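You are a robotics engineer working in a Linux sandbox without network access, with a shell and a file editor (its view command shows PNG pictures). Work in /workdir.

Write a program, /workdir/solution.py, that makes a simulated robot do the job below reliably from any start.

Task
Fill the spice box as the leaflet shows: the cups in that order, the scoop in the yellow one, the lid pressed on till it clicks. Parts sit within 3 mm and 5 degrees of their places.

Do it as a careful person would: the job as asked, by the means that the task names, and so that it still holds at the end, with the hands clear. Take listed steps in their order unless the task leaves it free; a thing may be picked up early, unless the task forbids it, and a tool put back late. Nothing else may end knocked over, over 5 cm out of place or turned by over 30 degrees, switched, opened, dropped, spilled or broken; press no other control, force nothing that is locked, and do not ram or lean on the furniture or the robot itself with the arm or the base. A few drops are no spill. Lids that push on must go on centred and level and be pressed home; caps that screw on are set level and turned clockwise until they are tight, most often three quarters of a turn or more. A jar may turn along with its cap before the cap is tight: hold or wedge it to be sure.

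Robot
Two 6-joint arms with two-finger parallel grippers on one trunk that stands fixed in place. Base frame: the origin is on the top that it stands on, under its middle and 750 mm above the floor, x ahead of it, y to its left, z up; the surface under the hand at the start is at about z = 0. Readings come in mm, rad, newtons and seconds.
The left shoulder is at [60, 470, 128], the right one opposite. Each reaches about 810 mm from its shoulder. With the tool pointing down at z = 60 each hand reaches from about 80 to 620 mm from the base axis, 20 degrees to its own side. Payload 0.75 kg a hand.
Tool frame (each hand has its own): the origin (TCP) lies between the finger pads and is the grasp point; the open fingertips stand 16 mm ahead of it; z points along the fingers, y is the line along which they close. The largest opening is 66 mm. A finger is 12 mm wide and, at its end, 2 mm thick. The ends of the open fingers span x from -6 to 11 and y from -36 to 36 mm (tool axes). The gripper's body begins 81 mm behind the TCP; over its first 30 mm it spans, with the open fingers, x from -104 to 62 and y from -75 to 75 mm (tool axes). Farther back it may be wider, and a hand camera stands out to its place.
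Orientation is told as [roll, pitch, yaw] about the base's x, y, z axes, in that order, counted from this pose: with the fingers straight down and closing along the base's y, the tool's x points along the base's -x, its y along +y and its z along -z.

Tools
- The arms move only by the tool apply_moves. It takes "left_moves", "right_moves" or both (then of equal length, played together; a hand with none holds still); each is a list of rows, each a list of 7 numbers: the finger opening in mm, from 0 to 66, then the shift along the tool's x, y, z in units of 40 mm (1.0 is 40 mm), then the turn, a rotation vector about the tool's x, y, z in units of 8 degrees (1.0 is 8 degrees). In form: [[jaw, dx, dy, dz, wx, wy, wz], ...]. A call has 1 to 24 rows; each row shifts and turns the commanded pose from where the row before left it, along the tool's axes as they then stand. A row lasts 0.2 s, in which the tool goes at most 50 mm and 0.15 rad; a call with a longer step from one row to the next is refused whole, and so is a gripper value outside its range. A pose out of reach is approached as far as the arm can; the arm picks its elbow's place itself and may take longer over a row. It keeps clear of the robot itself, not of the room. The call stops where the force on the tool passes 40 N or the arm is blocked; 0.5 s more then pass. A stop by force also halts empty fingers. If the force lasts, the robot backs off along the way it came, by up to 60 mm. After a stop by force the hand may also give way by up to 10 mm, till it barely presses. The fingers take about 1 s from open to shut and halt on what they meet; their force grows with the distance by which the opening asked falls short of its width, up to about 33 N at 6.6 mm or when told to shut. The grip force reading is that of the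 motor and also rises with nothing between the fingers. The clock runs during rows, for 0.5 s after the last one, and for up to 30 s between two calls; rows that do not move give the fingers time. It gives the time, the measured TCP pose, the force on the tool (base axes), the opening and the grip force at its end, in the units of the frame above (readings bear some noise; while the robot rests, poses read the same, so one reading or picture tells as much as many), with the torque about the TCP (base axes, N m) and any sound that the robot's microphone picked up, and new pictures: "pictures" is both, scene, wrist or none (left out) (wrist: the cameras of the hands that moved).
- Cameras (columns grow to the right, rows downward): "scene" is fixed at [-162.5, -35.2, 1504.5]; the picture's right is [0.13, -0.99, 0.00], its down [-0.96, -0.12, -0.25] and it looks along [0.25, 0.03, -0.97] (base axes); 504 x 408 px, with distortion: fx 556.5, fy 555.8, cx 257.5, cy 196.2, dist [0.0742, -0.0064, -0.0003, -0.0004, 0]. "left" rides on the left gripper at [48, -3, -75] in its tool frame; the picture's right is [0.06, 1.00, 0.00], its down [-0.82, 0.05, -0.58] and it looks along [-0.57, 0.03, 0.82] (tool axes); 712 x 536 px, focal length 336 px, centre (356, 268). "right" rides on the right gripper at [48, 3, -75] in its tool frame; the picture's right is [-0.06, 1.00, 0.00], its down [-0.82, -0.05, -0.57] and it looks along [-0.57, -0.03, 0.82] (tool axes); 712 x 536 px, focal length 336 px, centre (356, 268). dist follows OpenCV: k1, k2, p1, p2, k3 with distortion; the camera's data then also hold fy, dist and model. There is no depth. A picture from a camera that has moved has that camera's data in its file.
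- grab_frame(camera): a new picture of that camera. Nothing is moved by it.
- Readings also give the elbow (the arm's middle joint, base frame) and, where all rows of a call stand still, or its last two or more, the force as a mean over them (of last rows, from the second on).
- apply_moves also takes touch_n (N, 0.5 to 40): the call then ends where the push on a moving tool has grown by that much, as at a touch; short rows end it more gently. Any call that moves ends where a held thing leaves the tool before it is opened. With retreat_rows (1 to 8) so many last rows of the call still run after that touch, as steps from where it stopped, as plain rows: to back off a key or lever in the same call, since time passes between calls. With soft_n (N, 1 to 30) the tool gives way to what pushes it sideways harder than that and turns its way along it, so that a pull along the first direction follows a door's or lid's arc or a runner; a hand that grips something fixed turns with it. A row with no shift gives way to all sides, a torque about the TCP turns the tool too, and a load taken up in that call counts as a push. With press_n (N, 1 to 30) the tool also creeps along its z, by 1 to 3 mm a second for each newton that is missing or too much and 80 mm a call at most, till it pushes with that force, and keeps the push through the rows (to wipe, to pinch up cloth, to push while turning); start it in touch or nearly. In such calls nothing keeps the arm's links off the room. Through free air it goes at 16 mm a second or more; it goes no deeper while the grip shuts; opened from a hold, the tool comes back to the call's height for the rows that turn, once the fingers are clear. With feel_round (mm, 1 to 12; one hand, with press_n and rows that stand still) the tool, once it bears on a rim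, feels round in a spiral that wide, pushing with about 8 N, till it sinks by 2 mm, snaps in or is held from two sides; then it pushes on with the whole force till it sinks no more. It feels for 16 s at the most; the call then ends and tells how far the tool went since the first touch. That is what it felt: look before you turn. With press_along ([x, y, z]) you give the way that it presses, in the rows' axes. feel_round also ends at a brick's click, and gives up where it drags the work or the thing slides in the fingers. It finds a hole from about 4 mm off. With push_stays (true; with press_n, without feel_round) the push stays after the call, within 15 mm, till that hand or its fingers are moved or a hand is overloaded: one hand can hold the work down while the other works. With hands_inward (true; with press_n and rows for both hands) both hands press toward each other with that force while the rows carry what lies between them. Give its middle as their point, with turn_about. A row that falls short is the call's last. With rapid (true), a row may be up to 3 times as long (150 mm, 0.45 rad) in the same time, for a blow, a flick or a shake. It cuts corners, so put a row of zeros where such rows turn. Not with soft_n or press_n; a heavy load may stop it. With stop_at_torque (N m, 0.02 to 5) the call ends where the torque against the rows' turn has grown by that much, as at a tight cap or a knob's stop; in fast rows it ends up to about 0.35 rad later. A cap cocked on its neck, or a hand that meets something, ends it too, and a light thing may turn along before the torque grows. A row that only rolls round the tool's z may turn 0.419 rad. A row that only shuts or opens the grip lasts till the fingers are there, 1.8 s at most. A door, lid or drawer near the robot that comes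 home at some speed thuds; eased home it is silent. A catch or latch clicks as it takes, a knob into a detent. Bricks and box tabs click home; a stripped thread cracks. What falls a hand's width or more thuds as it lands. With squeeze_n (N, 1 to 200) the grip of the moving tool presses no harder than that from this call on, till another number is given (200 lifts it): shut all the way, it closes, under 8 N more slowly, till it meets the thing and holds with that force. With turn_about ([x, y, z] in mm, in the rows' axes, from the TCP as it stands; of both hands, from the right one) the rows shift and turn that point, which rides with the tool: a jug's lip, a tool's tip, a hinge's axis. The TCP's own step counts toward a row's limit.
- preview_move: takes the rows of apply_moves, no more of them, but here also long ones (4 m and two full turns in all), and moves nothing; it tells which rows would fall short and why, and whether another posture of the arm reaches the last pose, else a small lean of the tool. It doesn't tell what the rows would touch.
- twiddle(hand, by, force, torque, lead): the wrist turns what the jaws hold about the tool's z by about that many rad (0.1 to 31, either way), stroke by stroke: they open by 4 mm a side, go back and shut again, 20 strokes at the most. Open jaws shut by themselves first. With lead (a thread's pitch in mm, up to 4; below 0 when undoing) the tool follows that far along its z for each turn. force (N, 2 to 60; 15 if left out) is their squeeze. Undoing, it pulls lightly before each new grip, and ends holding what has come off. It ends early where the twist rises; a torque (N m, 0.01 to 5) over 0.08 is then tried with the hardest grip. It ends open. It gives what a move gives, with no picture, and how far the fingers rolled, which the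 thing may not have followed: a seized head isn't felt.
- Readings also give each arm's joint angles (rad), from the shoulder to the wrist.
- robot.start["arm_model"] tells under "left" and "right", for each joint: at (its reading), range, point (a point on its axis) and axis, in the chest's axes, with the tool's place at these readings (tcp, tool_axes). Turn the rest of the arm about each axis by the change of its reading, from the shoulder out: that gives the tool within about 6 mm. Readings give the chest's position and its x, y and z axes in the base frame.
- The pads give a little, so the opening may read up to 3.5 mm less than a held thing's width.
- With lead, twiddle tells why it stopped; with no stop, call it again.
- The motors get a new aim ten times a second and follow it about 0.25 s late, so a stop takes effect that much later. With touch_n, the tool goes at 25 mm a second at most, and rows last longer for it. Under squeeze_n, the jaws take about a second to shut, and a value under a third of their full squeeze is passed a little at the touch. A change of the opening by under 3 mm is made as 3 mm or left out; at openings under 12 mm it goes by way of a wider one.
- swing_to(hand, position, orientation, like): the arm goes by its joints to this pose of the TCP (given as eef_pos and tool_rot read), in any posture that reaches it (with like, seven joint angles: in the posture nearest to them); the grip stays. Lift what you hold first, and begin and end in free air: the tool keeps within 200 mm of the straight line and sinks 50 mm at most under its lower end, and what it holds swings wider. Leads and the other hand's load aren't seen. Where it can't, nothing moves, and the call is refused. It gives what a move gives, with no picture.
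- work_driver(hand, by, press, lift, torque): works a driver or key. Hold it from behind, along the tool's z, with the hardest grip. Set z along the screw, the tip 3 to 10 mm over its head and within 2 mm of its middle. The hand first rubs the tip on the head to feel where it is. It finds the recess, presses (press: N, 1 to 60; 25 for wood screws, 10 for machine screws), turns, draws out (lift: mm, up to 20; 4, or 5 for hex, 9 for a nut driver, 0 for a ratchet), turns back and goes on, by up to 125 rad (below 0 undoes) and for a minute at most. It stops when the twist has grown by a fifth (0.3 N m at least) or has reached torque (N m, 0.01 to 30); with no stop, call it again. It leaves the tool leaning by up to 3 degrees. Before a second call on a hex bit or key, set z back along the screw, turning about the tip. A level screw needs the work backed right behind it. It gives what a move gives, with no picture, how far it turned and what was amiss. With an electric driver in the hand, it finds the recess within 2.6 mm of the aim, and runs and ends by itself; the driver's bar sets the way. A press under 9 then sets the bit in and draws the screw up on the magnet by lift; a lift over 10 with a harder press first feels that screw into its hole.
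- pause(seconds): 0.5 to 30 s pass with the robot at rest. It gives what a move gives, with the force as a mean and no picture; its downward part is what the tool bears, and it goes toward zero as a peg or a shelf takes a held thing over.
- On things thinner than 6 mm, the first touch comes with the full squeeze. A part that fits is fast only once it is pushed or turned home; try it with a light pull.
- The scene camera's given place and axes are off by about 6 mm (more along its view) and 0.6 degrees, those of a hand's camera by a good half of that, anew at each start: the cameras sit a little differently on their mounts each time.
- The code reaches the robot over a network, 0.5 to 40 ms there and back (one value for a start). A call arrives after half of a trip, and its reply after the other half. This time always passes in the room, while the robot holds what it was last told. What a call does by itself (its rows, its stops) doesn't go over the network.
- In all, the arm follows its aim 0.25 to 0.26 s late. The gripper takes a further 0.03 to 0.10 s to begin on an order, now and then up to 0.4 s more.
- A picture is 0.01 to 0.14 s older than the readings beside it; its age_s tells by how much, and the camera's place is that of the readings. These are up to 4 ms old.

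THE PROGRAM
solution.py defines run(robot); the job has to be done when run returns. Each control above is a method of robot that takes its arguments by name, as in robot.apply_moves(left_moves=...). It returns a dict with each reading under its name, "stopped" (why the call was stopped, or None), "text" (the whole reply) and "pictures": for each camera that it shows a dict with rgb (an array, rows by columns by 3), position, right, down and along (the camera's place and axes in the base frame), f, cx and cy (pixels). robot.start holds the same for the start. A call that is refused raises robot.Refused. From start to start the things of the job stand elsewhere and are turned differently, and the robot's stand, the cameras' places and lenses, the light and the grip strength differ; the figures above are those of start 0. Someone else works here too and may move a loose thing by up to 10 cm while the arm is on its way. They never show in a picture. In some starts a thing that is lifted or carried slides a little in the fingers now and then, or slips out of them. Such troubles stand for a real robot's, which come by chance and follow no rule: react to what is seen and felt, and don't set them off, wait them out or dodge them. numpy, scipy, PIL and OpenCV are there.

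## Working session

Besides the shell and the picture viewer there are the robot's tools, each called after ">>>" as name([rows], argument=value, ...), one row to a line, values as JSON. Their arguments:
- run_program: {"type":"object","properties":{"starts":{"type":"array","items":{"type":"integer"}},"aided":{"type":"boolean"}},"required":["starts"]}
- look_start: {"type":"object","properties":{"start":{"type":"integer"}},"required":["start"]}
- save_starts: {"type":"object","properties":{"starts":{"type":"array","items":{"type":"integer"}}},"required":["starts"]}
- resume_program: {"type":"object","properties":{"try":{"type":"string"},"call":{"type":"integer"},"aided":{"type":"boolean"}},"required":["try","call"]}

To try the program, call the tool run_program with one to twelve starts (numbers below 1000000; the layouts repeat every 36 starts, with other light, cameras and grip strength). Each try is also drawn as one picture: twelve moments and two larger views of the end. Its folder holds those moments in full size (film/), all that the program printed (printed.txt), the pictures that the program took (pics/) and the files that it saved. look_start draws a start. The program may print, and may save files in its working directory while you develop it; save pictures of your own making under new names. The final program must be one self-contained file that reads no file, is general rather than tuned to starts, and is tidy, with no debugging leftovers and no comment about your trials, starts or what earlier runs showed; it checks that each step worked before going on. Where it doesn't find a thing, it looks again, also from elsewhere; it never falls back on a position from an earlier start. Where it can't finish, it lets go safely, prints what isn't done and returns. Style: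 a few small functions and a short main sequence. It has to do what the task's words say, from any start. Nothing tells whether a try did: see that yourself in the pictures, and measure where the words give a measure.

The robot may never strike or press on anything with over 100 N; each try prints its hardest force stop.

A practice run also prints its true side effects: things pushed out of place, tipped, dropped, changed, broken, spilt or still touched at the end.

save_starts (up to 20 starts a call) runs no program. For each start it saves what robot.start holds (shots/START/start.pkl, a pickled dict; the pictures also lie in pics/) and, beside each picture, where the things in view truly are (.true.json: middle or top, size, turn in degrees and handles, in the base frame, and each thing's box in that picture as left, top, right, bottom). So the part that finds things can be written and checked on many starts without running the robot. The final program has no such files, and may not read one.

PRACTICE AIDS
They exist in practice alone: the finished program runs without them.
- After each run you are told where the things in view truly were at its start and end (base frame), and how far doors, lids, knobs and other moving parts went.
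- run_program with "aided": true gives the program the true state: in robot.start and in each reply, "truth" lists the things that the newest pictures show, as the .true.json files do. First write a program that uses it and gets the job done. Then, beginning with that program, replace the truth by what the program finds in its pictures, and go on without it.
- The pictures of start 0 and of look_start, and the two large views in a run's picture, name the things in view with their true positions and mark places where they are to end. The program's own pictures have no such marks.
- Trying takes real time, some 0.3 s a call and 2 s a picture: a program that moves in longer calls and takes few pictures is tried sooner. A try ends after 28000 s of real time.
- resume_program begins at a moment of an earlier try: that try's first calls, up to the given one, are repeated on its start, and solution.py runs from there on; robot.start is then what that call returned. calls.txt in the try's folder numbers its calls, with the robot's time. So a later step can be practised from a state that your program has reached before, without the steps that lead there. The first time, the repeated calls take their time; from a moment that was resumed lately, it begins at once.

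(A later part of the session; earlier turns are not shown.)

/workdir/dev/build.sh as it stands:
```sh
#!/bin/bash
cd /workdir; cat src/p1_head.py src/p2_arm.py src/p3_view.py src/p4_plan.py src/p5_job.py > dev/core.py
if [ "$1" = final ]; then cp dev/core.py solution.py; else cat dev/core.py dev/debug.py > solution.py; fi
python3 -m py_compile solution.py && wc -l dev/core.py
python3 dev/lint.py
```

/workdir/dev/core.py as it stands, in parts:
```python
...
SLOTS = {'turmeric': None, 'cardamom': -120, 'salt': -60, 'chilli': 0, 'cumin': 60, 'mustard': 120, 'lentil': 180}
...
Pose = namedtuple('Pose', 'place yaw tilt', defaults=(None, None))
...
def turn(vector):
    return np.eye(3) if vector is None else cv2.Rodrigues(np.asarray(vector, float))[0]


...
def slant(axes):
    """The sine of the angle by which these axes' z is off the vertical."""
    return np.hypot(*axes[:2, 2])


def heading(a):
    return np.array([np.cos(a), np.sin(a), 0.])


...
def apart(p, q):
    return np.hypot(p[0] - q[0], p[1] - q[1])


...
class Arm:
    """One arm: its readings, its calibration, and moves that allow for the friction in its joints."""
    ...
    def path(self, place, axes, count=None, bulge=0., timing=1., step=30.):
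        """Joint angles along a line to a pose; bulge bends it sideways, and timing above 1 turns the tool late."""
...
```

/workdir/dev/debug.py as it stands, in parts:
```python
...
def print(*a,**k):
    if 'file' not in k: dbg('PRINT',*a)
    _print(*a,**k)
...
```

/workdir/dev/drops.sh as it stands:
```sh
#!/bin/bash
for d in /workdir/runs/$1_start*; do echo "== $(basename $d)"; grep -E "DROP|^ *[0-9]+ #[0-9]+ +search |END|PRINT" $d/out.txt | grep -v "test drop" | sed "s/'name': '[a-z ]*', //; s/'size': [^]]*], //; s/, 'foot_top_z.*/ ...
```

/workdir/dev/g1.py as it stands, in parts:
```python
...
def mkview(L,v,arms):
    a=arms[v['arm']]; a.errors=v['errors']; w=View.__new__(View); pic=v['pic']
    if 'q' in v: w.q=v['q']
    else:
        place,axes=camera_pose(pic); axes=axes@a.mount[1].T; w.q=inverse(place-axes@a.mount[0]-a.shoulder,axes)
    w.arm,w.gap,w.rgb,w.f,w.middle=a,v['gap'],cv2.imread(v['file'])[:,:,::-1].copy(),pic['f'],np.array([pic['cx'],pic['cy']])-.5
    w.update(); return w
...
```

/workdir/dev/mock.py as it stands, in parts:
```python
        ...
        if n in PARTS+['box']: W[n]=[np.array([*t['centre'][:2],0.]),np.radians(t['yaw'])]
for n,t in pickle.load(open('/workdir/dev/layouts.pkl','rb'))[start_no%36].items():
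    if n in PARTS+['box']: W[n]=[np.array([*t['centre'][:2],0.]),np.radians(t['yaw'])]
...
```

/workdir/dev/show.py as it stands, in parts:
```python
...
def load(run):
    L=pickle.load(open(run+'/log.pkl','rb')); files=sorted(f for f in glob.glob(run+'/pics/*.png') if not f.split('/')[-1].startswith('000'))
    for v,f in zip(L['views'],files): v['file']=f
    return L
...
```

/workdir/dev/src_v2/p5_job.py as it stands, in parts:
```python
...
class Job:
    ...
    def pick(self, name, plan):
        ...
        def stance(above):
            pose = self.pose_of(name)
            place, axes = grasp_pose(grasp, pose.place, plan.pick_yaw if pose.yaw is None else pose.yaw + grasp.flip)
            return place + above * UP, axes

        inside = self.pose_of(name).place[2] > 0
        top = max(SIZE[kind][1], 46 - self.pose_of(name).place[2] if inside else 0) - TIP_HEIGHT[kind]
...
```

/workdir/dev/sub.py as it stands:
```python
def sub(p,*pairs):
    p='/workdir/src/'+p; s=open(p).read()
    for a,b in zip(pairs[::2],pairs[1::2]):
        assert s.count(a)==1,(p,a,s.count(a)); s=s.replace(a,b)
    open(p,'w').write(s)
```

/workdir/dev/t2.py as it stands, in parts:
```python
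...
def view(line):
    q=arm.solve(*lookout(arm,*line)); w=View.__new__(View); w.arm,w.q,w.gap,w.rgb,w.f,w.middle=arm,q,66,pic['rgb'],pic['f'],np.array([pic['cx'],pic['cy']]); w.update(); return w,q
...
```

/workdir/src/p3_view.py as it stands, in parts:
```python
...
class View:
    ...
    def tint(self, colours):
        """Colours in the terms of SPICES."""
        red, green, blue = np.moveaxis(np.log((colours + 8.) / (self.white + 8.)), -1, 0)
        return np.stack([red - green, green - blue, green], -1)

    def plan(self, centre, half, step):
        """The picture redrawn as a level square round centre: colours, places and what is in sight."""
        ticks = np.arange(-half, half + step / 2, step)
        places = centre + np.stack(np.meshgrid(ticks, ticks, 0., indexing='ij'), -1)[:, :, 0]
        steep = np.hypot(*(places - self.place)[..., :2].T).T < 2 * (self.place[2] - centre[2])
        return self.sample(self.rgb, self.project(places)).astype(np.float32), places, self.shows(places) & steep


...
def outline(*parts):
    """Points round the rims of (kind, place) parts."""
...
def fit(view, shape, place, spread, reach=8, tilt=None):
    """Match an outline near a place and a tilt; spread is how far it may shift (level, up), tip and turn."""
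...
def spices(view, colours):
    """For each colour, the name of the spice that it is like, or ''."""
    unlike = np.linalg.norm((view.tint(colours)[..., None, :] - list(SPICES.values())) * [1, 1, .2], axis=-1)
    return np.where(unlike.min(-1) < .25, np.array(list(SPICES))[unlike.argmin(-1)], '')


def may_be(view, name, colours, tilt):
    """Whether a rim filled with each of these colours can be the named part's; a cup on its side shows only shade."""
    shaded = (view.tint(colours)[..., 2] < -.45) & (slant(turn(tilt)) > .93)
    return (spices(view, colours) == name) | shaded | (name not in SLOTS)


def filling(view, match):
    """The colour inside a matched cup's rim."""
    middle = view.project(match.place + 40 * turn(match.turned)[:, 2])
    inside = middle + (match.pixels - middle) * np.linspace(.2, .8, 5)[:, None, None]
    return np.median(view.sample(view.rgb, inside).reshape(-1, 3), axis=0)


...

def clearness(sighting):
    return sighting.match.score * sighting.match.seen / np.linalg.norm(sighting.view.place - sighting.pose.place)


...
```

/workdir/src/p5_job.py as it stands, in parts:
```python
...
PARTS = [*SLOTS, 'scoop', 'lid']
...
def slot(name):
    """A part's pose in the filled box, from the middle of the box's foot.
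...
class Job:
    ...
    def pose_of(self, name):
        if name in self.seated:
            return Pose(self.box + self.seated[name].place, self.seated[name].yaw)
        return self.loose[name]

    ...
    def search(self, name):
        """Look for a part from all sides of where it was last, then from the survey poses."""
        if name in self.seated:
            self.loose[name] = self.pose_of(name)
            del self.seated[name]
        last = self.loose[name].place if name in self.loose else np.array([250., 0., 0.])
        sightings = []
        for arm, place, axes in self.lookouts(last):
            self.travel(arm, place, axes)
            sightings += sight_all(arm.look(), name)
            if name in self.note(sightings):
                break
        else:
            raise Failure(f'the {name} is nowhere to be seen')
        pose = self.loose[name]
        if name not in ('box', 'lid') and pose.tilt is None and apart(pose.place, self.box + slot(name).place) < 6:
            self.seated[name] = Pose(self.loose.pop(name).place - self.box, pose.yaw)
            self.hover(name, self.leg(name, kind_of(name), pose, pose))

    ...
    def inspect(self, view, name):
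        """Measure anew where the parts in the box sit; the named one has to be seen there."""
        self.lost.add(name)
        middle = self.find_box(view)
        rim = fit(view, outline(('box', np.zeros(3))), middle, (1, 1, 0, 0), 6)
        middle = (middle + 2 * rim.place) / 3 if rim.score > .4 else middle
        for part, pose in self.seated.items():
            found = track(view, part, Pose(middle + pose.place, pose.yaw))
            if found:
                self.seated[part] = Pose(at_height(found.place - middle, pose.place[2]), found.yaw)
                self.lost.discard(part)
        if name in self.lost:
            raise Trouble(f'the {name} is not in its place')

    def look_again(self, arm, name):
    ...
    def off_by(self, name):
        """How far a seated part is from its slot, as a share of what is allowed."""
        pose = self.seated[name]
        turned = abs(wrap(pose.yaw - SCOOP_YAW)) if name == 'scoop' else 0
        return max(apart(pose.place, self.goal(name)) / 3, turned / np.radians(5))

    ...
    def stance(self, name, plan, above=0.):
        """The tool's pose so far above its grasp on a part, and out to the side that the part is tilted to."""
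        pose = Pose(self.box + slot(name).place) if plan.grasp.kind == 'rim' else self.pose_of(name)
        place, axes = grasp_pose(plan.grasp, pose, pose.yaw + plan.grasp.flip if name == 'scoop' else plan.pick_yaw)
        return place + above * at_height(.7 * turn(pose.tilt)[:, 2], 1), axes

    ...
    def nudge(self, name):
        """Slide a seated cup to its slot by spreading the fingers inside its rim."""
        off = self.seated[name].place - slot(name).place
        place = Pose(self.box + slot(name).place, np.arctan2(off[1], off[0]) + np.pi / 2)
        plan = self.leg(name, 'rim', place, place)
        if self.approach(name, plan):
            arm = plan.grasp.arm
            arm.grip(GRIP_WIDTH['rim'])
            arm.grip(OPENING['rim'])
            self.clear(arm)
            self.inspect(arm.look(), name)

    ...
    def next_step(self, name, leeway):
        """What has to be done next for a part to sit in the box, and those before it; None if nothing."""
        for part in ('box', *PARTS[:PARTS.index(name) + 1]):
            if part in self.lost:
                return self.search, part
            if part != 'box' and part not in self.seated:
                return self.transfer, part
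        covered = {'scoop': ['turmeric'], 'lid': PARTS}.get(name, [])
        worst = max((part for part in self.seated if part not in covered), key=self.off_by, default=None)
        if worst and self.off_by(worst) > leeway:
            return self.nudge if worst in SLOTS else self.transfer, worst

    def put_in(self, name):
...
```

```bash
cd /workdir; cp -r src dev/src_v7; cat > /tmp/e1.py <<'EOF'
import sys; sys.path.insert(0,'/workdir/dev')
from sub import sub
sub('p3_view.py','''def clearness(sighting):''','''def vacant(view, place):
    """Whether a picture has a cup's place in plain sight, and no rim there."""
    match = fit(view, outline(('cup', np.zeros(3))), place, (2, .7, 0, 0), 12)
    return match.seen > .6 and match.score < .33


def clearness(sighting):''')
sub('p5_job.py','''                self.lost.discard(part)
        if name in self.lost:''','''                self.lost.discard(part)
            elif part in SLOTS and vacant(view, middle + pose.place):
                self.lost.add(part)
        if name in self.lost:''',
'''apart(pose.place, self.box + slot(name).place) < 6:''','''apart(pose.place, self.box + slot(name).place) < 16:''',
'''        pose = Pose(self.box + slot(name).place) if plan.grasp.kind == 'rim' else self.pose_of(name)
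        place, axes''','''        pose = self.pose_of(name)
        if plan.grasp.kind == 'rim':      # as far toward the cup's slot as there is room inside it
            off = self.seated[name].place - slot(name).place
            pose = Pose(pose.place - off / max(1, np.linalg.norm(off) / 5))
        place, axes''',
'''        """Slide a seated cup to its slot by''','''        """Slide a seated cup toward its slot by''',
'''        for part in ('box', *PARTS[:PARTS.index(name) + 1]):
            if part in self.lost:
                return self.search, part
            if part != 'box' and part not in self.seated:
                return self.transfer, part
        covered = {'scoop': ['turmeric'], 'lid': PARTS}.get(name, [])
        worst = max((part for part in self.seated if part not in covered), key=self.off_by, default=None)
        if worst and self.off_by(worst) > leeway:
            return self.nudge if worst in SLOTS else self.transfer, worst
''','''        due = PARTS[:PARTS.index(name) + 1]
        for part in ('box', *due):
            if part in self.lost:
                return self.search, part
        loose = [part for part in due if part not in self.seated]
        covered = PARTS if 'lid' in self.seated else ['turmeric'] * ('scoop' in self.seated)
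        worst = max((part for part in self.seated if part not in covered), key=self.off_by, default=None)
        in_the_way = any(self.pose_of(part).place[2] for part in loose)
        if worst and self.off_by(worst) > (1.2 if loose else leeway) and not in_the_way:
            return self.nudge if worst in SLOTS else self.transfer, worst
        return (self.transfer, loose[0]) if loose else None
''')
EOF
python3 /tmp/e1.py; dev/build.sh; for s in 1 7 20; do timeout 280 python3 dev/mock.py $s 1 0.2 2>&1 | tail -3; done
```

```text
1257 dev/core.py
cardamom: test drop
mock 1 t 496 worst 0.8
cardamom: test drop
mustard: the held thing left the tool
mock 7 t 478 worst 0.9
cardamom: test drop
mock 20 t 503 worst 0.7
```

>>> run_program(starts=[115,128,129,130,131,132], aided=true)

```text
start 115: the program ran to its end; ended at 975 s after 652 calls; force stops 0; side effects: none; picture: runs/030_start115/film.png
truly, at the start (base frame, mm): turmeric cup middle [115.0, -197.0, 20.0], turned -109.0 degrees; chilli cup middle [137.0, 12.0, 20.0], turned 110.0 degrees; salt cup middle [179.0, -327.0, 20.0], turned 128.0 degrees; cardamom cup middle [115.0, 121.0, 20.0], turned -37.0 degrees; lentil cup middle [331.0, 148.0, 20.0], turned -172.0 degrees; mustard cup middle [154.0, 292.0, 20.0], turned -30.0 degrees; cumin cup middle [327.0, 338.0, 20.0], turned 116.0 degrees; spice scoop middle [272.0, -443.0, 5.0], turned -132.0 degrees; spice box lid middle [357.0, -236.0, 18.0], turned -92.0 degrees; spice box middle [311.0, -25.0, 23.0], turned -90.0 degrees; spice box leaflet middle [586.0, 28.0, 133.0], turned -90.0 degrees; rice tin middle [231.0, -540.0, 23.0], turned -90.0 degrees; pan lid middle [570.0, 435.0, 106.0], turned -94.0 degrees; stew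 tin middle [361.0, -550.0, 23.0], turned -90.0 degrees; clear tub middle [570.0, 435.0, 50.0], turned -94.0 degrees
truly, at the end (base frame, mm): turmeric cup middle [309.0, -23.0, 24.0], turned -125.0 degrees; chilli cup middle [366.0, -22.0, 24.0], turned -136.0 degrees; salt cup middle [338.0, -73.0, 24.0], turned -149.0 degrees; cardamom cup middle [280.0, -72.0, 24.0], turned 175.0 degrees; lentil cup middle [251.0, -24.0, 24.0], turned -126.0 degrees; mustard cup middle [279.0, 28.0, 24.0], turned 155.0 degrees; cumin cup middle [339.0, 27.0, 24.0], turned 36.0 degrees; spice scoop middle [287.0, -72.0, 36.0], turned -105.0 degrees; spice box lid middle [357.0, -236.0, 18.0], turned -92.0 degrees; pan lid middle [570.0, 435.0, 106.0], turned -94.0 degrees; stew tin middle [361.0, -550.0, 23.0], turned -90.0 degrees; clear tub middle [570.0, 435.0, 50.0], turned -94.0 degrees; rice tin middle [231.0, -540.0, 23.0], turned -90.0 degrees; tiffin lid middle [483.0, -605.0, 18.0], turned -90.0 degrees; dal tin middle [376.0, -680.0, 23.0], turned -90.0 degrees; tiffin carrier middle [237.0, -680.0, 70.0], turned -90.0 degrees
turmeric: test drop
cardamom: test drop
salt: stopped in row 7 (right hand): the held thing left the tool; the commanded pose is now the measured one
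scoop: test drop
Stopped: the scoop could not be put in its place. Not done: scoop, lid.

start 128: the program ran to its end; ended at 1046 s after 531 calls; force stops 0; side effects: none; picture: runs/030_start128/film.png
truly, at the start (base frame, mm): turmeric cup middle [95.0, -124.0, 20.0], turned 23.0 degrees; chilli cup middle [361.0, 172.0, 20.0], turned 153.0 degrees; salt cup middle [224.0, -318.0, 20.0], turned -87.0 degrees; cardamom cup middle [153.0, 136.0, 20.0], turned 99.0 degrees; lentil cup middle [437.0, 338.0, 20.0], turned 69.0 degrees; mustard cup middle [248.0, 331.0, 20.0], turned -44.0 degrees; cumin cup middle [120.0, 27.0, 20.0], turned -24.0 degrees; spice scoop middle [176.0, -242.0, 5.0], turned 70.0 degrees; spice box lid middle [365.0, -212.0, 18.0], turned -90.0 degrees; spice box middle [310.0, 25.0, 23.0], turned -90.0 degrees; spice box leaflet middle [584.0, 25.0, 133.0], turned -90.0 degrees; rice tin middle [231.0, -490.0, 23.0], turned -90.0 degrees; stew tin middle [361.0, -500.0, 23.0], turned -90.0 degrees
truly, at the end (base frame, mm): turmeric cup middle [310.0, 26.0, 24.0], turned 68.0 degrees; chilli cup middle [368.0, 26.0, 24.0], turned 39.0 degrees; salt cup middle [339.0, -24.0, 24.0], turned 117.0 degrees; cardamom cup middle [281.0, -25.0, 24.0], turned -114.0 degrees; lentil cup middle [437.0, 338.0, 20.0], turned 69.0 degrees; mustard cup middle [248.0, 331.0, 20.0], turned -44.0 degrees; cumin cup middle [239.0, 250.0, 20.0], turned 84.0 degrees; spice scoop middle [176.0, -242.0, 5.0], turned 70.0 degrees; spice box lid middle [365.0, -212.0, 18.0], turned -90.0 degrees; pan lid middle [570.0, 485.0, 106.0], turned -94.0 degrees; stew tin middle [361.0, -500.0, 23.0], turned -90.0 degrees; clear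 tub middle [570.0, 485.0, 50.0], turned -94.0 degrees; tiffin lid middle [483.0, -555.0, 18.0], turned -90.0 degrees; rice tin middle [231.0, -490.0, 23.0], turned -90.0 degrees; dal tin middle [376.0, -630.0, 23.0], turned -90.0 degrees; tiffin carrier middle [237.0, -630.0, 70.0], turned -90.0 degrees
turmeric: test drop
salt: test drop
chilli: test drop
cumin: test drop
Stopped: the cumin is nowhere to be seen. Not done: cumin, mustard, lentil, scoop, lid.

start 129: the program ran to its end; ended at 850 s after 312 calls; force stops 0; side effects: none; picture: runs/030_start129/film.png
truly, at the start (base frame, mm): turmeric cup middle [171.0, -174.0, 20.0], turned -98.0 degrees; chilli cup middle [138.0, -49.0, 20.0], turned 68.0 degrees; salt cup middle [99.0, -295.0, 20.0], turned -93.0 degrees; cardamom cup middle [387.0, 134.0, 20.0], turned -56.0 degrees; lentil cup middle [161.0, 134.0, 20.0], turned -92.0 degrees; mustard cup middle [436.0, 264.0, 20.0], turned -32.0 degrees; cumin cup middle [280.0, 135.0, 20.0], turned -21.0 degrees; spice scoop middle [288.0, -436.0, 5.0], turned 89.0 degrees; spice box lid middle [366.0, -245.0, 18.0], turned -83.0 degrees; spice box middle [310.0, -25.0, 23.0], turned -90.0 degrees; spice box leaflet middle [584.0, -25.0, 133.0], turned -90.0 degrees; rice tin middle [231.0, -540.0, 23.0], turned -90.0 degrees
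truly, at the end (base frame, mm): turmeric cup middle [310.0, -19.0, 24.0], turned -111.0 degrees; chilli cup middle [138.0, -49.0, 20.0], turned 68.0 degrees; salt cup middle [338.0, -68.0, 36.0], turned -57.0 degrees; cardamom cup middle [280.0, -74.0, 24.0], turned 87.0 degrees; lentil cup middle [161.0, 134.0, 20.0], turned -92.0 degrees; mustard cup middle [436.0, 264.0, 20.0], turned -32.0 degrees; cumin cup middle [280.0, 135.0, 20.0], turned -21.0 degrees; spice scoop middle [288.0, -436.0, 5.0], turned 89.0 degrees; spice box lid middle [366.0, -245.0, 18.0], turned -83.0 degrees; pan lid middle [570.0, 435.0, 106.0], turned -94.0 degrees; stew tin middle [361.0, -550.0, 23.0], turned -90.0 degrees; clear tub middle [570.0, 435.0, 50.0], turned -94.0 degrees; rice tin middle [231.0, -540.0, 23.0], turned -90.0 degrees; tiffin lid middle [483.0, -605.0, 18.0], turned -90.0 degrees; dal tin middle [376.0, -680.0, 23.0], turned -90.0 degrees; tiffin carrier middle [237.0, -680.0, 70.0], turned -90.0 degrees
salt: test drop
Stopped: the salt is nowhere to be seen. Not done: salt, chilli, cumin, mustard, lentil, scoop, lid.

start 130: the program ran to its end; ended at 1068 s after 512 calls; force stops 0; side effects: none; picture: runs/030_start130/film.png
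truly, at the start (base frame, mm): turmeric cup middle [311.0, 247.0, 20.0], turned -15.0 degrees; chilli cup middle [350.0, 412.0, 20.0], turned -127.0 degrees; salt cup middle [107.0, 142.0, 20.0], turned 173.0 degrees; cardamom cup middle [218.0, 259.0, 20.0], turned 163.0 degrees; lentil cup middle [95.0, 329.0, 20.0], turned -69.0 degrees; mustard cup middle [317.0, 328.0, 20.0], turned 87.0 degrees; cumin cup middle [405.0, 253.0, 20.0], turned 36.0 degrees; spice scoop middle [320.0, -120.0, 5.0], turned 118.0 degrees; spice box lid middle [139.0, -203.0, 18.0], turned 50.0 degrees; stew tin middle [361.0, -450.0, 23.0], turned -90.0 degrees; tiffin lid middle [483.0, -505.0, 18.0], turned -90.0 degrees; dal tin middle [376.0, -580.0, 23.0], turned -90.0 degrees; rice tin middle [231.0, -440.0, 23.0], turned -90.0 degrees; tiffin carrier middle [237.0, -580.0, 70.0], turned -90.0 degrees; pan lid middle [570.0, 535.0, 106.0], turned -94.0 degrees; clear tub middle [570.0, 535.0, 50.0], turned -94.0 degrees
truly, at the end (base frame, mm): turmeric cup middle [303.0, 80.0, 24.0], turned -17.0 degrees; chilli cup middle [362.0, 75.0, 24.0], turned 34.0 degrees; salt cup middle [331.0, 28.0, 24.0], turned -152.0 degrees; cardamom cup middle [275.0, 31.0, 24.0], turned -133.0 degrees; lentil cup middle [95.0, 329.0, 20.0], turned -69.0 degrees; mustard cup middle [317.0, 328.0, 20.0], turned 87.0 degrees; cumin cup middle [309.0, 133.0, 32.0], turned -32.0 degrees; spice scoop middle [320.0, -120.0, 5.0], turned 118.0 degrees; spice box lid middle [139.0, -203.0, 18.0], turned 50.0 degrees; stew tin middle [361.0, -450.0, 23.0], turned -90.0 degrees; pan lid middle [570.0, 535.0, 106.0], turned -94.0 degrees; tiffin lid middle [483.0, -505.0, 18.0], turned -90.0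 degrees; dal tin middle [376.0, -580.0, 23.0], turned -90.0 degrees; rice tin middle [231.0, -440.0, 23.0], turned -90.0 degrees; clear tub middle [570.0, 535.0, 50.0], turned -94.0 degrees; tiffin carrier middle [237.0, -580.0, 70.0], turned -90.0 degrees
cardamom: test drop
cumin: test drop
cumin: the fingers missed the cumin
Stopped: the cumin is nowhere to be seen. Not done: cumin, mustard, lentil, scoop, lid.

start 131: the program ran to its end; ended at 1069 s after 674 calls; force stops 0; side effects: none; picture: runs/030_start131/film.png
truly, at the start (base frame, mm): turmeric cup middle [165.0, 39.0, 20.0], turned -112.0 degrees; chilli cup middle [321.0, 222.0, 20.0], turned 91.0 degrees; salt cup middle [219.0, -385.0, 20.0], turned 83.0 degrees; cardamom cup middle [105.0, 129.0, 20.0], turned -173.0 degrees; lentil cup middle [331.0, 127.0, 20.0], turned -6.0 degrees; mustard cup middle [332.0, 317.0, 20.0], turned 82.0 degrees; cumin cup middle [186.0, 281.0, 20.0], turned 82.0 degrees; spice scoop middle [234.0, -188.0, 5.0], turned -150.0 degrees; spice box lid middle [472.0, -332.0, 18.0], turned 171.0 degrees; spice box middle [310.0, -25.0, 23.0], turned -90.0 degrees; spice box leaflet middle [559.0, 15.0, 133.0], turned -89.0 degrees; stew tin middle [361.0, -550.0, 23.0], turned -90.0 degrees; rice tin middle [231.0, -540.0, 23.0], turned -90.0 degrees; pan lid middle [570.0, 435.0, 106.0], turned -94.0 degrees; clear tub middle [570.0, 435.0, 50.0], turned -94.0 degrees
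truly, at the end (base frame, mm): turmeric cup middle [309.0, -24.0, 24.0], turned -119.0 degrees; chilli cup middle [368.0, -25.0, 24.0], turned -20.0 degrees; salt cup middle [338.0, -76.0, 24.0], turned -172.0 degrees; cardamom cup middle [281.0, -76.0, 24.0], turned -29.0 degrees; lentil cup middle [252.0, -26.0, 24.0], turned 81.0 degrees; mustard cup middle [280.0, 24.0, 24.0], turned 74.0 degrees; cumin cup middle [338.0, 25.0, 24.0], turned 2.0 degrees; spice scoop middle [310.0, -26.0, 36.0], turned -89.0 degrees; spice box lid middle [310.0, -25.0, 52.0], turned 50.0 degrees; pan lid middle [570.0, 435.0, 106.0], turned -94.0 degrees; stew tin middle [361.0, -550.0, 23.0], turned -90.0 degrees; clear tub middle [570.0, 435.0, 50.0], turned -94.0 degrees; rice tin middle [231.0, -540.0, 23.0], turned -90.0 degrees; tiffin lid middle [483.0, -605.0, 18.0], turned -90.0 degrees; dal tin middle [376.0, -680.0, 23.0], turned -90.0 degrees; tiffin carrier middle [237.0, -680.0, 70.0], turned -90.0 degrees
cumin: test drop
mustard: test drop
lentil: test drop
scoop: test drop
scoop: the scoop is not in its place
scoop: the fingers are blocked over the scoop
scoop: the fingers are blocked over the scoop
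scoop: the fingers are blocked over the scoop
scoop: the fingers are blocked over the scoop
scoop: the fingers are blocked over the scoop
scoop: the fingers are blocked over the scoop
scoop: the fingers are blocked over the scoop

start 132: the program ran to its end; ended at 864 s after 543 calls; force stops 0; side effects: none; picture: runs/030_start132/film.png
truly, at the start (base frame, mm): turmeric cup middle [158.0, -126.0, 20.0], turned 116.0 degrees; chilli cup middle [418.0, 223.0, 20.0], turned -157.0 degrees; salt cup middle [276.0, -420.0, 20.0], turned -90.0 degrees; cardamom cup middle [116.0, 105.0, 20.0], turned 25.0 degrees; lentil cup middle [303.0, 149.0, 20.0], turned -94.0 degrees; mustard cup middle [304.0, 247.0, 20.0], turned -104.0 degrees; cumin cup middle [353.0, 339.0, 20.0], turned 29.0 degrees; spice scoop middle [449.0, -91.0, 5.0], turned 76.0 degrees; spice box lid middle [361.0, -260.0, 18.0], turned -87.0 degrees; spice box middle [310.0, -25.0, 23.0], turned -90.0 degrees; spice box leaflet middle [584.0, -25.0, 133.0], turned -90.0 degrees; stew tin middle [361.0, -550.0, 23.0], turned -90.0 degrees; rice tin middle [231.0, -540.0, 23.0], turned -90.0 degrees
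truly, at the end (base frame, mm): turmeric cup middle [310.0, -26.0, 24.0], turned 101.0 degrees; chilli cup middle [367.0, -25.0, 24.0], turned -167.0 degrees; salt cup middle [339.0, -76.0, 24.0], turned 25.0 degrees; cardamom cup middle [282.0, -74.0, 24.0], turned 154.0 degrees; lentil cup middle [253.0, -26.0, 24.0], turned -123.0 degrees; mustard cup middle [282.0, 24.0, 24.0], turned -110.0 degrees; cumin cup middle [338.0, 25.0, 24.0], turned -45.0 degrees; spice scoop middle [310.0, -25.0, 36.0], turned -90.0 degrees; spice box lid middle [310.0, -26.0, 52.0], turned -57.0 degrees; pan lid middle [570.0, 435.0, 106.0], turned -94.0 degrees; stew tin middle [361.0, -550.0, 23.0], turned -90.0 degrees; clear tub middle [570.0, 435.0, 50.0], turned -94.0 degrees; rice tin middle [231.0, -540.0, 23.0], turned -90.0 degrees; tiffin lid middle [483.0, -605.0, 18.0], turned -90.0 degrees; dal tin middle [376.0, -680.0, 23.0], turned -90.0 degrees; tiffin carrier middle [237.0, -680.0, 70.0], turned -90.0 degrees
cumin: test drop
lentil: test drop
lentil: stopped in row 6 (left hand): the held thing left the tool; the commanded pose is now the measured one
scoop: test drop
```

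```bash
cd /workdir; dev/drops.sh 030
```

```text
== 030_start115
 212 #106 DROP turmeric with 212 to go at 124 mm/s
 226 #114 search turmeric [ 144. -177.6] None TRUE {'centre': [146.0, -179.0, 20.0], 'yaw': -107.0, 'tilt': 0
 301 #165 DROP cardamom with 205 to go at 66 mm/s
 322 #175 search cardamom [185.3 89.2] None TRUE {'centre': [187.0, 88.0, 20.0], 'yaw': -41.0, 'tilt': 0
 405 #226 PRINT salt: stopped in row 7 (right hand): the held thing left the tool; the commanded pose is now the measured one
 419 #233 search salt [ 172.7 -334.3] None TRUE {'centre': [175.0, -335.0, 20.0], 'yaw': 131.0, 'tilt': 0
 772 #483 DROP scoop with 48 to go at 84 mm/s
 796 #497 search scoop [287.6 -71.3 31. ] None TRUE {'centre': [287.0, -72.0, 36.0], 'yaw': -105.0, 'tilt': 180
 968 #650 PRINT Stopped: the scoop could not be put in its place. Not done: scoop, lid.
 975 #652 END turm[ 0. -1.] card[-0.4 -0.4] salt[ 0.4 -1.4] chil[-0.2 0.] cumi[ 1.4 -0.6] must[-1.4 0.4] lent[-0.8 -2.] scoo[-22. -50.]t180 yaw -105
== 030_start128
 212 #106 DROP turmeric with 28 to go at 77 mm/s
 239 #119 search turmeric [284.6 2.9 4. ] None TRUE {'centre': [282.0, 5.0, 24.0], 'yaw': -5.0, 'tilt': 0
 360 #205 DROP salt with 83 to go at 117 mm/s
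 371 #212 search salt [ 271.5 -106.4] None TRUE {'centre': [270.0, -105.0, 20.0], 'yaw': -102.0, 'tilt': 0
 465 #267 DROP chilli with 9 to go at 32 mm/s
 499 #282 search chilli [368. 30.7 4. ] None TRUE {'centre': [366.0, 33.0, 24.0], 'yaw': 38.0, 'tilt': 0
 626 #383 DROP cumin with 52 to go at 107 mm/s
 694 #415 search cumin [220.7 349.7 24.3] [43. 56. 6.] TRUE {'centre': [239.0, 250.0, 20.0], 'yaw': 84.0, 'tilt': 180
1038 #530 PRINT Stopped: the cumin is nowhere to be seen. Not done: cumin, mustard, lentil, scoop, lid.
1046 #531 END turm[0. 1.] card[-0.4 -0.4] salt[0.4 0.6] chil[0.8 1.]
== 030_start129
 313 #181 DROP salt with 11 to go at 41 mm/s
 838 #311 PRINT Stopped: the salt is nowhere to be seen. Not done: salt, chilli, cumin, mustard, lentil, scoop, lid.
 850 #312 END turm[0. 6.] card[-1.4 0.6] salt[-0.6 6.6 12. ]t55
== 030_start130
 248 #136 DROP cardamom with 87 to go at 71 mm/s
 265 #146 search cardamom [229.4 98.1 46.5] [0. 0.] TRUE {'centre': [228.0, 98.0, 66.0], 'yaw': -111.0, 'tilt': 0
 488 #294 DROP cumin with 14 to go at 51 mm/s
 572 #333 search cumin [407. 63.9 36.8] [-24. -77. 3.] TRUE {'centre': [312.0, 129.0, 32.0], 'yaw': -31.0, 'tilt': 90
 680 #369 search cumin [353.5 42.2 31.7] [-61. 39. 6.] TRUE {'centre': [312.0, 129.0, 32.0], 'yaw': -31.0, 'tilt': 90
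 720 #386 PRINT cumin: the fingers missed the cumin
1061 #511 PRINT Stopped: the cumin is nowhere to be seen. Not done: cumin, mustard, lentil, scoop, lid.
1068 #512 END turm[-2. 0.] card[-1.4 0.6] salt[-2.6 -2.4] chil[-0.2 -5.] cumi[-24.6 3.4 8. ]t90
== 030_start131
 420 #253 search cumin [178.5 347.7] None TRUE {'centre': [180.0, 351.0, 20.0], 'yaw': 81.0, 'tilt': 0
 443 #266 DROP cumin with 400 to go at 59 mm/s
 458 #274 search cumin [185.6 370.9] None TRUE {'centre': [187.0, 374.0, 20.0], 'yaw': 82.0, 'tilt': 0
 528 #322 DROP mustard with 59 to go at 100 mm/s
 548 #332 search mustard [239.3 75.7] None TRUE {'centre': [242.0, 79.0, 20.0], 'yaw': 65.0, 'tilt': 0
 610 #379 DROP lentil with 77 to go at 121 mm/s
 632 #389 search lentil [205.9 45.6] None TRUE {'centre': [210.0, 49.0, 20.0], 'yaw': 36.0, 'tilt': 0
 713 #440 DROP scoop with 4 to go at 21 mm/s
 735 #454 search scoop [311.4 -43. 31. ] None TRUE {'centre': [315.0, -37.0, 43.0], 'yaw': -96.0, 'tilt': 25
 741 #460 PRINT scoop: the scoop is not in its place
 765 #474 search scoop [310.6 -44.5 31. ] None TRUE {'centre': [315.0, -37.0, 43.0], 'yaw': -96.0, 'tilt': 25
 784 #491 PRINT scoop: the fingers are blocked over the scoop
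 808 #507 PRINT scoop: the fingers are blocked over the scoop
 845 #531 PRINT scoop: the fingers are blocked over the scoop
 874 #548 PRINT scoop: the fingers are blocked over the scoop
 906 #568 PRINT scoop: the fingers are blocked over the scoop
 937 #588 PRINT scoop: the fingers are blocked over the scoop
 964 #606 PRINT scoop: the fingers are blocked over the scoop
1069 #674 END turm[-1. 1.] card[-0.4 -1.4] salt[-0.6 -1.4] chil[0.8 0.] cumi[-0.6 0.4] must[-1.4 -0.6] lent[-0.8 -1.] scoo[ 0. -1.] yaw -89 lid[0. 0.]
== 030_start132
 413 #258 DROP cumin with 84 to go at 117 mm/s
 429 #266 search cumin [402.6 89.7] None TRUE {'centre': [401.0, 89.0, 20.0], 'yaw': -39.0, 'tilt': 0
 559 #354 DROP lentil with 61 to go at 124 mm/s
 582 #364 search lentil [208.6 30.2] None TRUE {'centre': [207.0, 29.0, 20.0], 'yaw': -60.0, 'tilt': 0
 617 #382 PRINT lentil: stopped in row 6 (left hand): the held thing left the tool; the commanded pose is now the measured one
 640 #391 search lentil [154.2 -18.2] None TRUE {'centre': [152.0, -19.0, 20.0], 'yaw': -49.0, 'tilt': 0
 723 #452 DROP scoop with 154 to go at 24 mm/s
 743 #461 search scoop [ 377.9 -144.5] None TRUE {'centre': [376.0, -146.0, 5.0], 'yaw': 139.0, 'tilt': 0
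 864 #543 END turm[0. 0.] card[0.6 1.6] salt[ 0.4 -0.4] chil[-0.2 1.] cumi[-0.6 1.4] must[0.6 0.4] lent[ 0.2 -0.] scoo[0. 1.] yaw -90 lid[0. 0.]
```

```bash
cd /workdir; cat dev/k2.py; cat dev/k1.py; grep -vE " (follow|fit|glide|grip) " runs/030_start129/out.txt | cut -c1-160 | sed 's/  */ /g' | sed -n '/DROP/,$p' | head -30
```

```text
"""k2.py RUN name first count ... : crops round a part in the views after call first"""
import sys; sys.path.insert(0,'/workdir/dev')
from g1 import *
rows=[]
for run,name,first in zip(*[iter(sys.argv[1:])]*3):
    L=load('/workdir/runs/'+run); arms={n:Arm(types.SimpleNamespace(start=L['start']),n) for n in('left','right')}; ims=[]
    for v in L['views']:
        if v['n']<int(first): continue
        w=mkview(L,v,arms); c=np.array(v['truth'][name]['centre']); u=w.project(c)
        if not(0<u[0]<712 and 0<u[1]<536): continue
        h=int(max(70,w.f*60/np.linalg.norm(w.place-c))); im=cv2.getRectSubPix(w.rgb[:,:,::-1].copy(),(2*h,2*h),tuple(map(float,u))); im=cv2.resize(im,(210,210),interpolation=cv2.INTER_CUBIC)
        cv2.putText(im,'#%d'%v['n'],(3,15),0,.5,(255,0,255),1); ims.append(im)
    ims=(ims+[np.zeros((210,210,3),np.uint8)]*8)[:8]; rows.append(np.hstack(ims))
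cv2.imwrite('/workdir/pics/show.png',np.vstack(rows))
import sys,time; sys.path.insert(0,'/workdir/dev')
from g1 import *
run,name,first=sys.argv[1],sys.argv[2],int(sys.argv[3])
L=load('/workdir/runs/'+run); arms={n:Arm(types.SimpleNamespace(start=L['start']),n) for n in('left','right')}
done=[]
for v in L['views']:
    if v['n']<first: continue
    w=mkview(L,v,arms); t=v['truth'][name]; c=np.array(t['centre'])
    if any(np.linalg.norm(w.place-p)<10 for p in done) or not w.shows(np.array([c+15*UP,c+15*UP]))[0]: continue
    done.append(w.place); t0=time.time(); P=askew_poses(w,name); t1=time.time(); out=[]
    for k,p in enumerate(P):
        m=fit(w,outline((kind_of(name),np.zeros(3))),p.place,(5,9,.12,0),7,p.tilt)
        if m.score>.4 and m.seen>.5 and np.linalg.norm(m.place+20*turn(m.turned)[:,2]-c)<12:
            ax=turn(m.turned)[:,2]; out.append((m.score,'%d: %.2f/%.2f %s err %s tilt %.0f to %.0f'%(k,m.score,m.seen,spices(w,filling(w,m)),m.place+20*ax-c,np.degrees(np.arccos(ax[2])),np.degrees(np.arctan2(ax[1],ax[0])))))
    print(v['n'],v['arm'],'eye',(w.place-c).round(),'%.1fs'%(t1-t0),'true tilt',t['tilt'])
    for s,o in sorted(out,reverse=True)[:6]: print('     ',o)
 313 #181 DROP salt with 11 to go at 41 mm/s
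 317 #182 PRINT salt: test drop
 318 #183 > search salt
 325 #188 look view 38 right
 325 #188 note box[-1.7 1.1]
 335 #191 look view 39 right
 335 #191 note lid[0. 0.7] box[-1.8 1. ]
 347 #194 look view 40 right
 347 #194 note lid[0.5 0.8] box[-1.8 1. ]
 359 #197 look view 41 right
 359 #197 note lid[0.5 0.8] box[-1.8 1. ]
 369 #200 look view 42 right
 369 #200 note lid[0.5 0.8] box[-1.8 1. ]
 381 #203 look view 43 right
 381 #203 note lent[-1.3 0.6] chil[-1.3 0.9] lid[0.5 0.8] box[-1.8 1. ]
 390 #206 look view 44 right
 390 #206 note chil[-1.6 0.4] lent[-1.3 0.6] lid[0.5 0.8] cumi[-0.6 0.8] box[-1.8 1. ]
 401 #209 look view 45 right
 401 #209 note chil[-1.6 0.4] lent[-2.2 -0. ] lid[0.5 0.8] cumi[-1.2 0.4] box[-0.3 -0.3]
 418 #213 look view 46 right
 418 #213 note chil[-1.6 0.4] lent[-2.2 -0. ] lid[0.5 0.8] cumi[-1.2 0.4] box[-0.3 -0.3]
 434 #217 look view 47 right
 434 #217 note chil[-1.6 0.4] scoo[0.4 2.1] yaw 88.6/89.0 lent[-2.2 -0. ] lid[0.5 0.8] cumi[-1.2 0.4] box[-0.3 -0.3]
 449 #220 look view 48 right
 449 #220 note chil[-1.6 0.4] scoo[0.4 2.1] yaw 88.6/89.0 lent[-2.2 -0. ] lid[0.5 0.8] cumi[-1.2 0.4] box[-0.3 -0.3]
 468 #224 look view 49 right
 468 #224 note chil[-1.6 0.4] scoo[0.4 2.1] yaw 88.6/89.0 lent[-2.2 -0. ] lid[0.5 0.8] cumi[-1.2 0.4] box[-0.3 -0.3]
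 485 #228 look view 50 right
 485 #228 note chil[-1.6 0.4] scoo[0.4 2.1] yaw 88.6/89.0 lent[-2.2 -0. ] lid[0.5 0.8] cumi[-1.2 0.4] box[-0.3 -0.3]
 503 #232 look view 51 right
```

```bash
cd /workdir; python3 dev/k2.py 030_start129 salt 183 030_start130 cumin 296 030_start128 cumin 385 030_start115 scoop 485; timeout 500 python3 dev/k1.py 030_start129 salt 183 | head -40
```

```text
188 right eye [164.  -7. 242.] 4.6s true tilt 55
      15: 0.64/1.00 salt err [0.5 0.8 0.9] tilt 54 to 25
      0: 0.63/1.00 salt err [2.6 0.1 3.1] tilt 54 to 27
      5: 0.63/1.00 salt err [2.1 0.2 2.3] tilt 54 to 27
      1: 0.63/1.00 salt err [2.3 0.2 2.8] tilt 54 to 27
      20: 0.61/1.00 salt err [-0.   0.9 -0.1] tilt 54 to 25
      12: 0.59/1.00 salt err [-2.1  1.4 -1.9] tilt 54 to 23
191 right eye [ 133. -106.  242.] 5.2s true tilt 55
194 right eye [  51. -166.  242.] 4.8s true tilt 55
197 right eye [ -52. -165.  242.] 5.7s true tilt 55
200 right eye [-135. -105.  241.] 4.9s true tilt 55
203 right eye [-167.   -9.  242.] 4.6s true tilt 55
206 right eye [-136.   84.  241.] 4.8s true tilt 55
209 right eye [-53. 147. 241.] 4.4s true tilt 55
213 right eye [  57. -134.  290.] 6.1s true tilt 55
220 right eye [-212.  -52.  314.] 8.0s true tilt 55
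232 right eye [ -30. -274.  314.] 8.0s true tilt 55
235 right eye [-108. -180.  314.] 8.1s true tilt 55
240 left eye [-210.  185.  312.] 8.3s true tilt 55
249 right eye [-269. -123.  313.] 7.9s true tilt 55
263 right eye [ 146. -336.  289.] 7.8s true tilt 55
294 left eye [-34. 408. 311.] 8.9s true tilt 55
297 left eye [143. 472. 289.] 6.7s true tilt 55
```

View /workdir/pics/show.png

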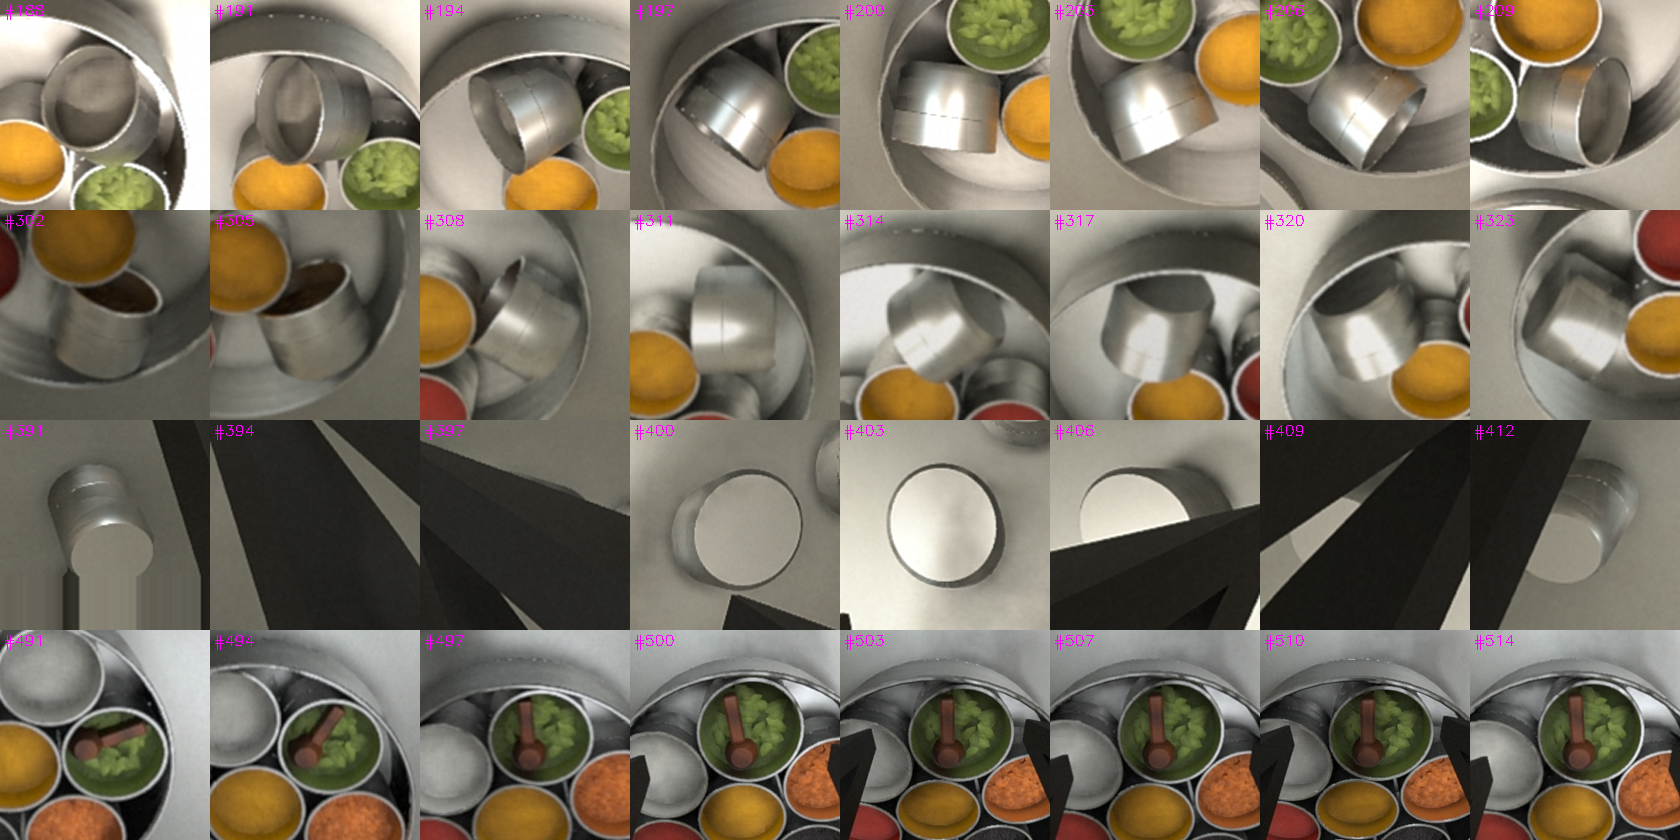

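```bash
cd /workdir; cat > dev/k4.py <<'EOF'
import sys,time; sys.path.insert(0,'/workdir/dev')
from g1 import *
L=load('/workdir/runs/030_start129'); arms={n:Arm(types.SimpleNamespace(start=L['start']),n) for n in('left','right')}
tilt=np.radians(54)*heading(np.radians(25+90))
for v in L['views']:
    if v['n'] not in(188,191,194,209,206): continue
    w=mkview(L,v,arms); c=np.array(v['truth']['salt']['centre'])+[-1.5,1,0]
    p=c-20*turn(tilt)[:,2]; m=fit(w,outline(('cup',np.zeros(3))),p,(5,9,.12,0),7,tilt); col=filling(w,m)
    d=w.place-c; print(v['n'],'facing %.2f'%(d@turn(tilt)[:,2]/np.linalg.norm(d)),'score %.2f seen %.2f'%(m.score,m.seen),w.tint(col).round(2),spices(w,col),(m.place-p).round(1))
EOF
python3 dev/k4.py
```

```text
188 facing 0.89 score 0.64 seen 1.00 [ 0.   0.  -0.5] salt [ 2.3 -0.6  0.8]
191 facing 0.69 score 0.61 seen 1.00 [ 0.   0.  -0.5] mustard [ 3.  -3.1  4.8]
194 facing 0.41 score 0.58 seen 1.00 [ 0.   0.  -0.5] salt [ 1.1 -1.8  3.1]
206 facing 0.25 score 0.64 seen 1.00 [ 0.   0.  -0.5] salt [0.4 0.  0.7]
209 facing 0.54 score 0.70 seen 1.00 [-0.   0.1 -0.7] mustard [ 1.  -1.2 -0.9]
```

```bash
cd /workdir; cat > /tmp/e2.py <<'EOF'
import sys; sys.path.insert(0,'/workdir/dev')
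from sub import sub
sub('p3_view.py','''can be the named part's; a cup on its side shows only shade."""
    shaded = (view.tint(colours)[..., 2] < -.45) & (slant(turn(tilt)) > .93)
    return (spices(view, colours) == name) | shaded | (name not in SLOTS)''','''can be the named part's; a leaning cup shades its spice."""
    lean = slant(turn(tilt))
    all_shade = (view.tint(colours)[..., 2] < -.45) & (lean > .93)
    return (spices(view, colours * (1 + .5 * lean)) == name) | all_shade | (name not in SLOTS)''')
EOF
python3 /tmp/e2.py; dev/build.sh; (timeout 100 python3 -u dev/k1.py 030_start129 salt 183 | awk '/eye/{n=0} n++<3' | head -20) ; (timeout 40 python3 -u dev/k1.py 029_start115 salt 263 | awk '/eye/{n=0} n++<3' | head -9)
```

```text
1258 dev/core.py
188 right eye [164.  -7. 242.] 6.5s true tilt 55
      15: 0.64/1.00 salt err [0.5 0.8 0.9] tilt 54 to 25
      0: 0.63/1.00 salt err [2.6 0.1 3.1] tilt 54 to 27
191 right eye [ 133. -106.  242.] 5.1s true tilt 55
194 right eye [  51. -166.  242.] 5.4s true tilt 55
197 right eye [ -52. -165.  242.] 5.1s true tilt 55
200 right eye [-135. -105.  241.] 5.3s true tilt 55
203 right eye [-167.   -9.  242.] 5.5s true tilt 55
206 right eye [-136.   84.  241.] 5.1s true tilt 55
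209 right eye [-53. 147. 241.] 5.0s true tilt 55
213 right eye [  57. -134.  290.] 6.9s true tilt 55
220 right eye [-212.  -52.  314.] 8.8s true tilt 55
232 right eye [ -30. -274.  314.] 8.8s true tilt 55
235 right eye [-108. -180.  314.] 8.7s true tilt 55
240 left eye [-210.  185.  312.] 9.6s true tilt 55
249 right eye [-269. -123.  313.] 8.7s true tilt 55
265 right eye [ 135. -102.  242.] 6.9s true tilt 35
      5: 0.66/1.00 salt err [ 0.6 -7.1  4.6] tilt 31 to -14
      6: 0.66/1.00 salt err [2.  0.  6.4] tilt 42 to -52
268 right eye [  54. -162.  243.] 6.2s true tilt 35
      1: 0.64/1.00 salt err [-0.9 -0.4  1. ] tilt 35 to -49
      4: 0.64/1.00 salt err [6.9 2.6 3.1] tilt 41 to -95
271 right eye [ 55. -68. 145.] 1.8s true tilt 35
      15: 0.62/1.00 salt err [ 0.2  0.2 -1.3] tilt 30 to -56
      5: 0.62/1.00 salt err [-0.3  1.3 -0.7] tilt 34 to -58
```

```bash
cd /workdir; sed -i 's/^DROP=.*/DROP=0./' dev/debug.py; dev/build.sh; timeout 250 python3 dev/mock.py 3 2 0.1 2>&1 | tail -2
```

```text
1258 dev/core.py
mock 3 t 529 worst 0.7
```

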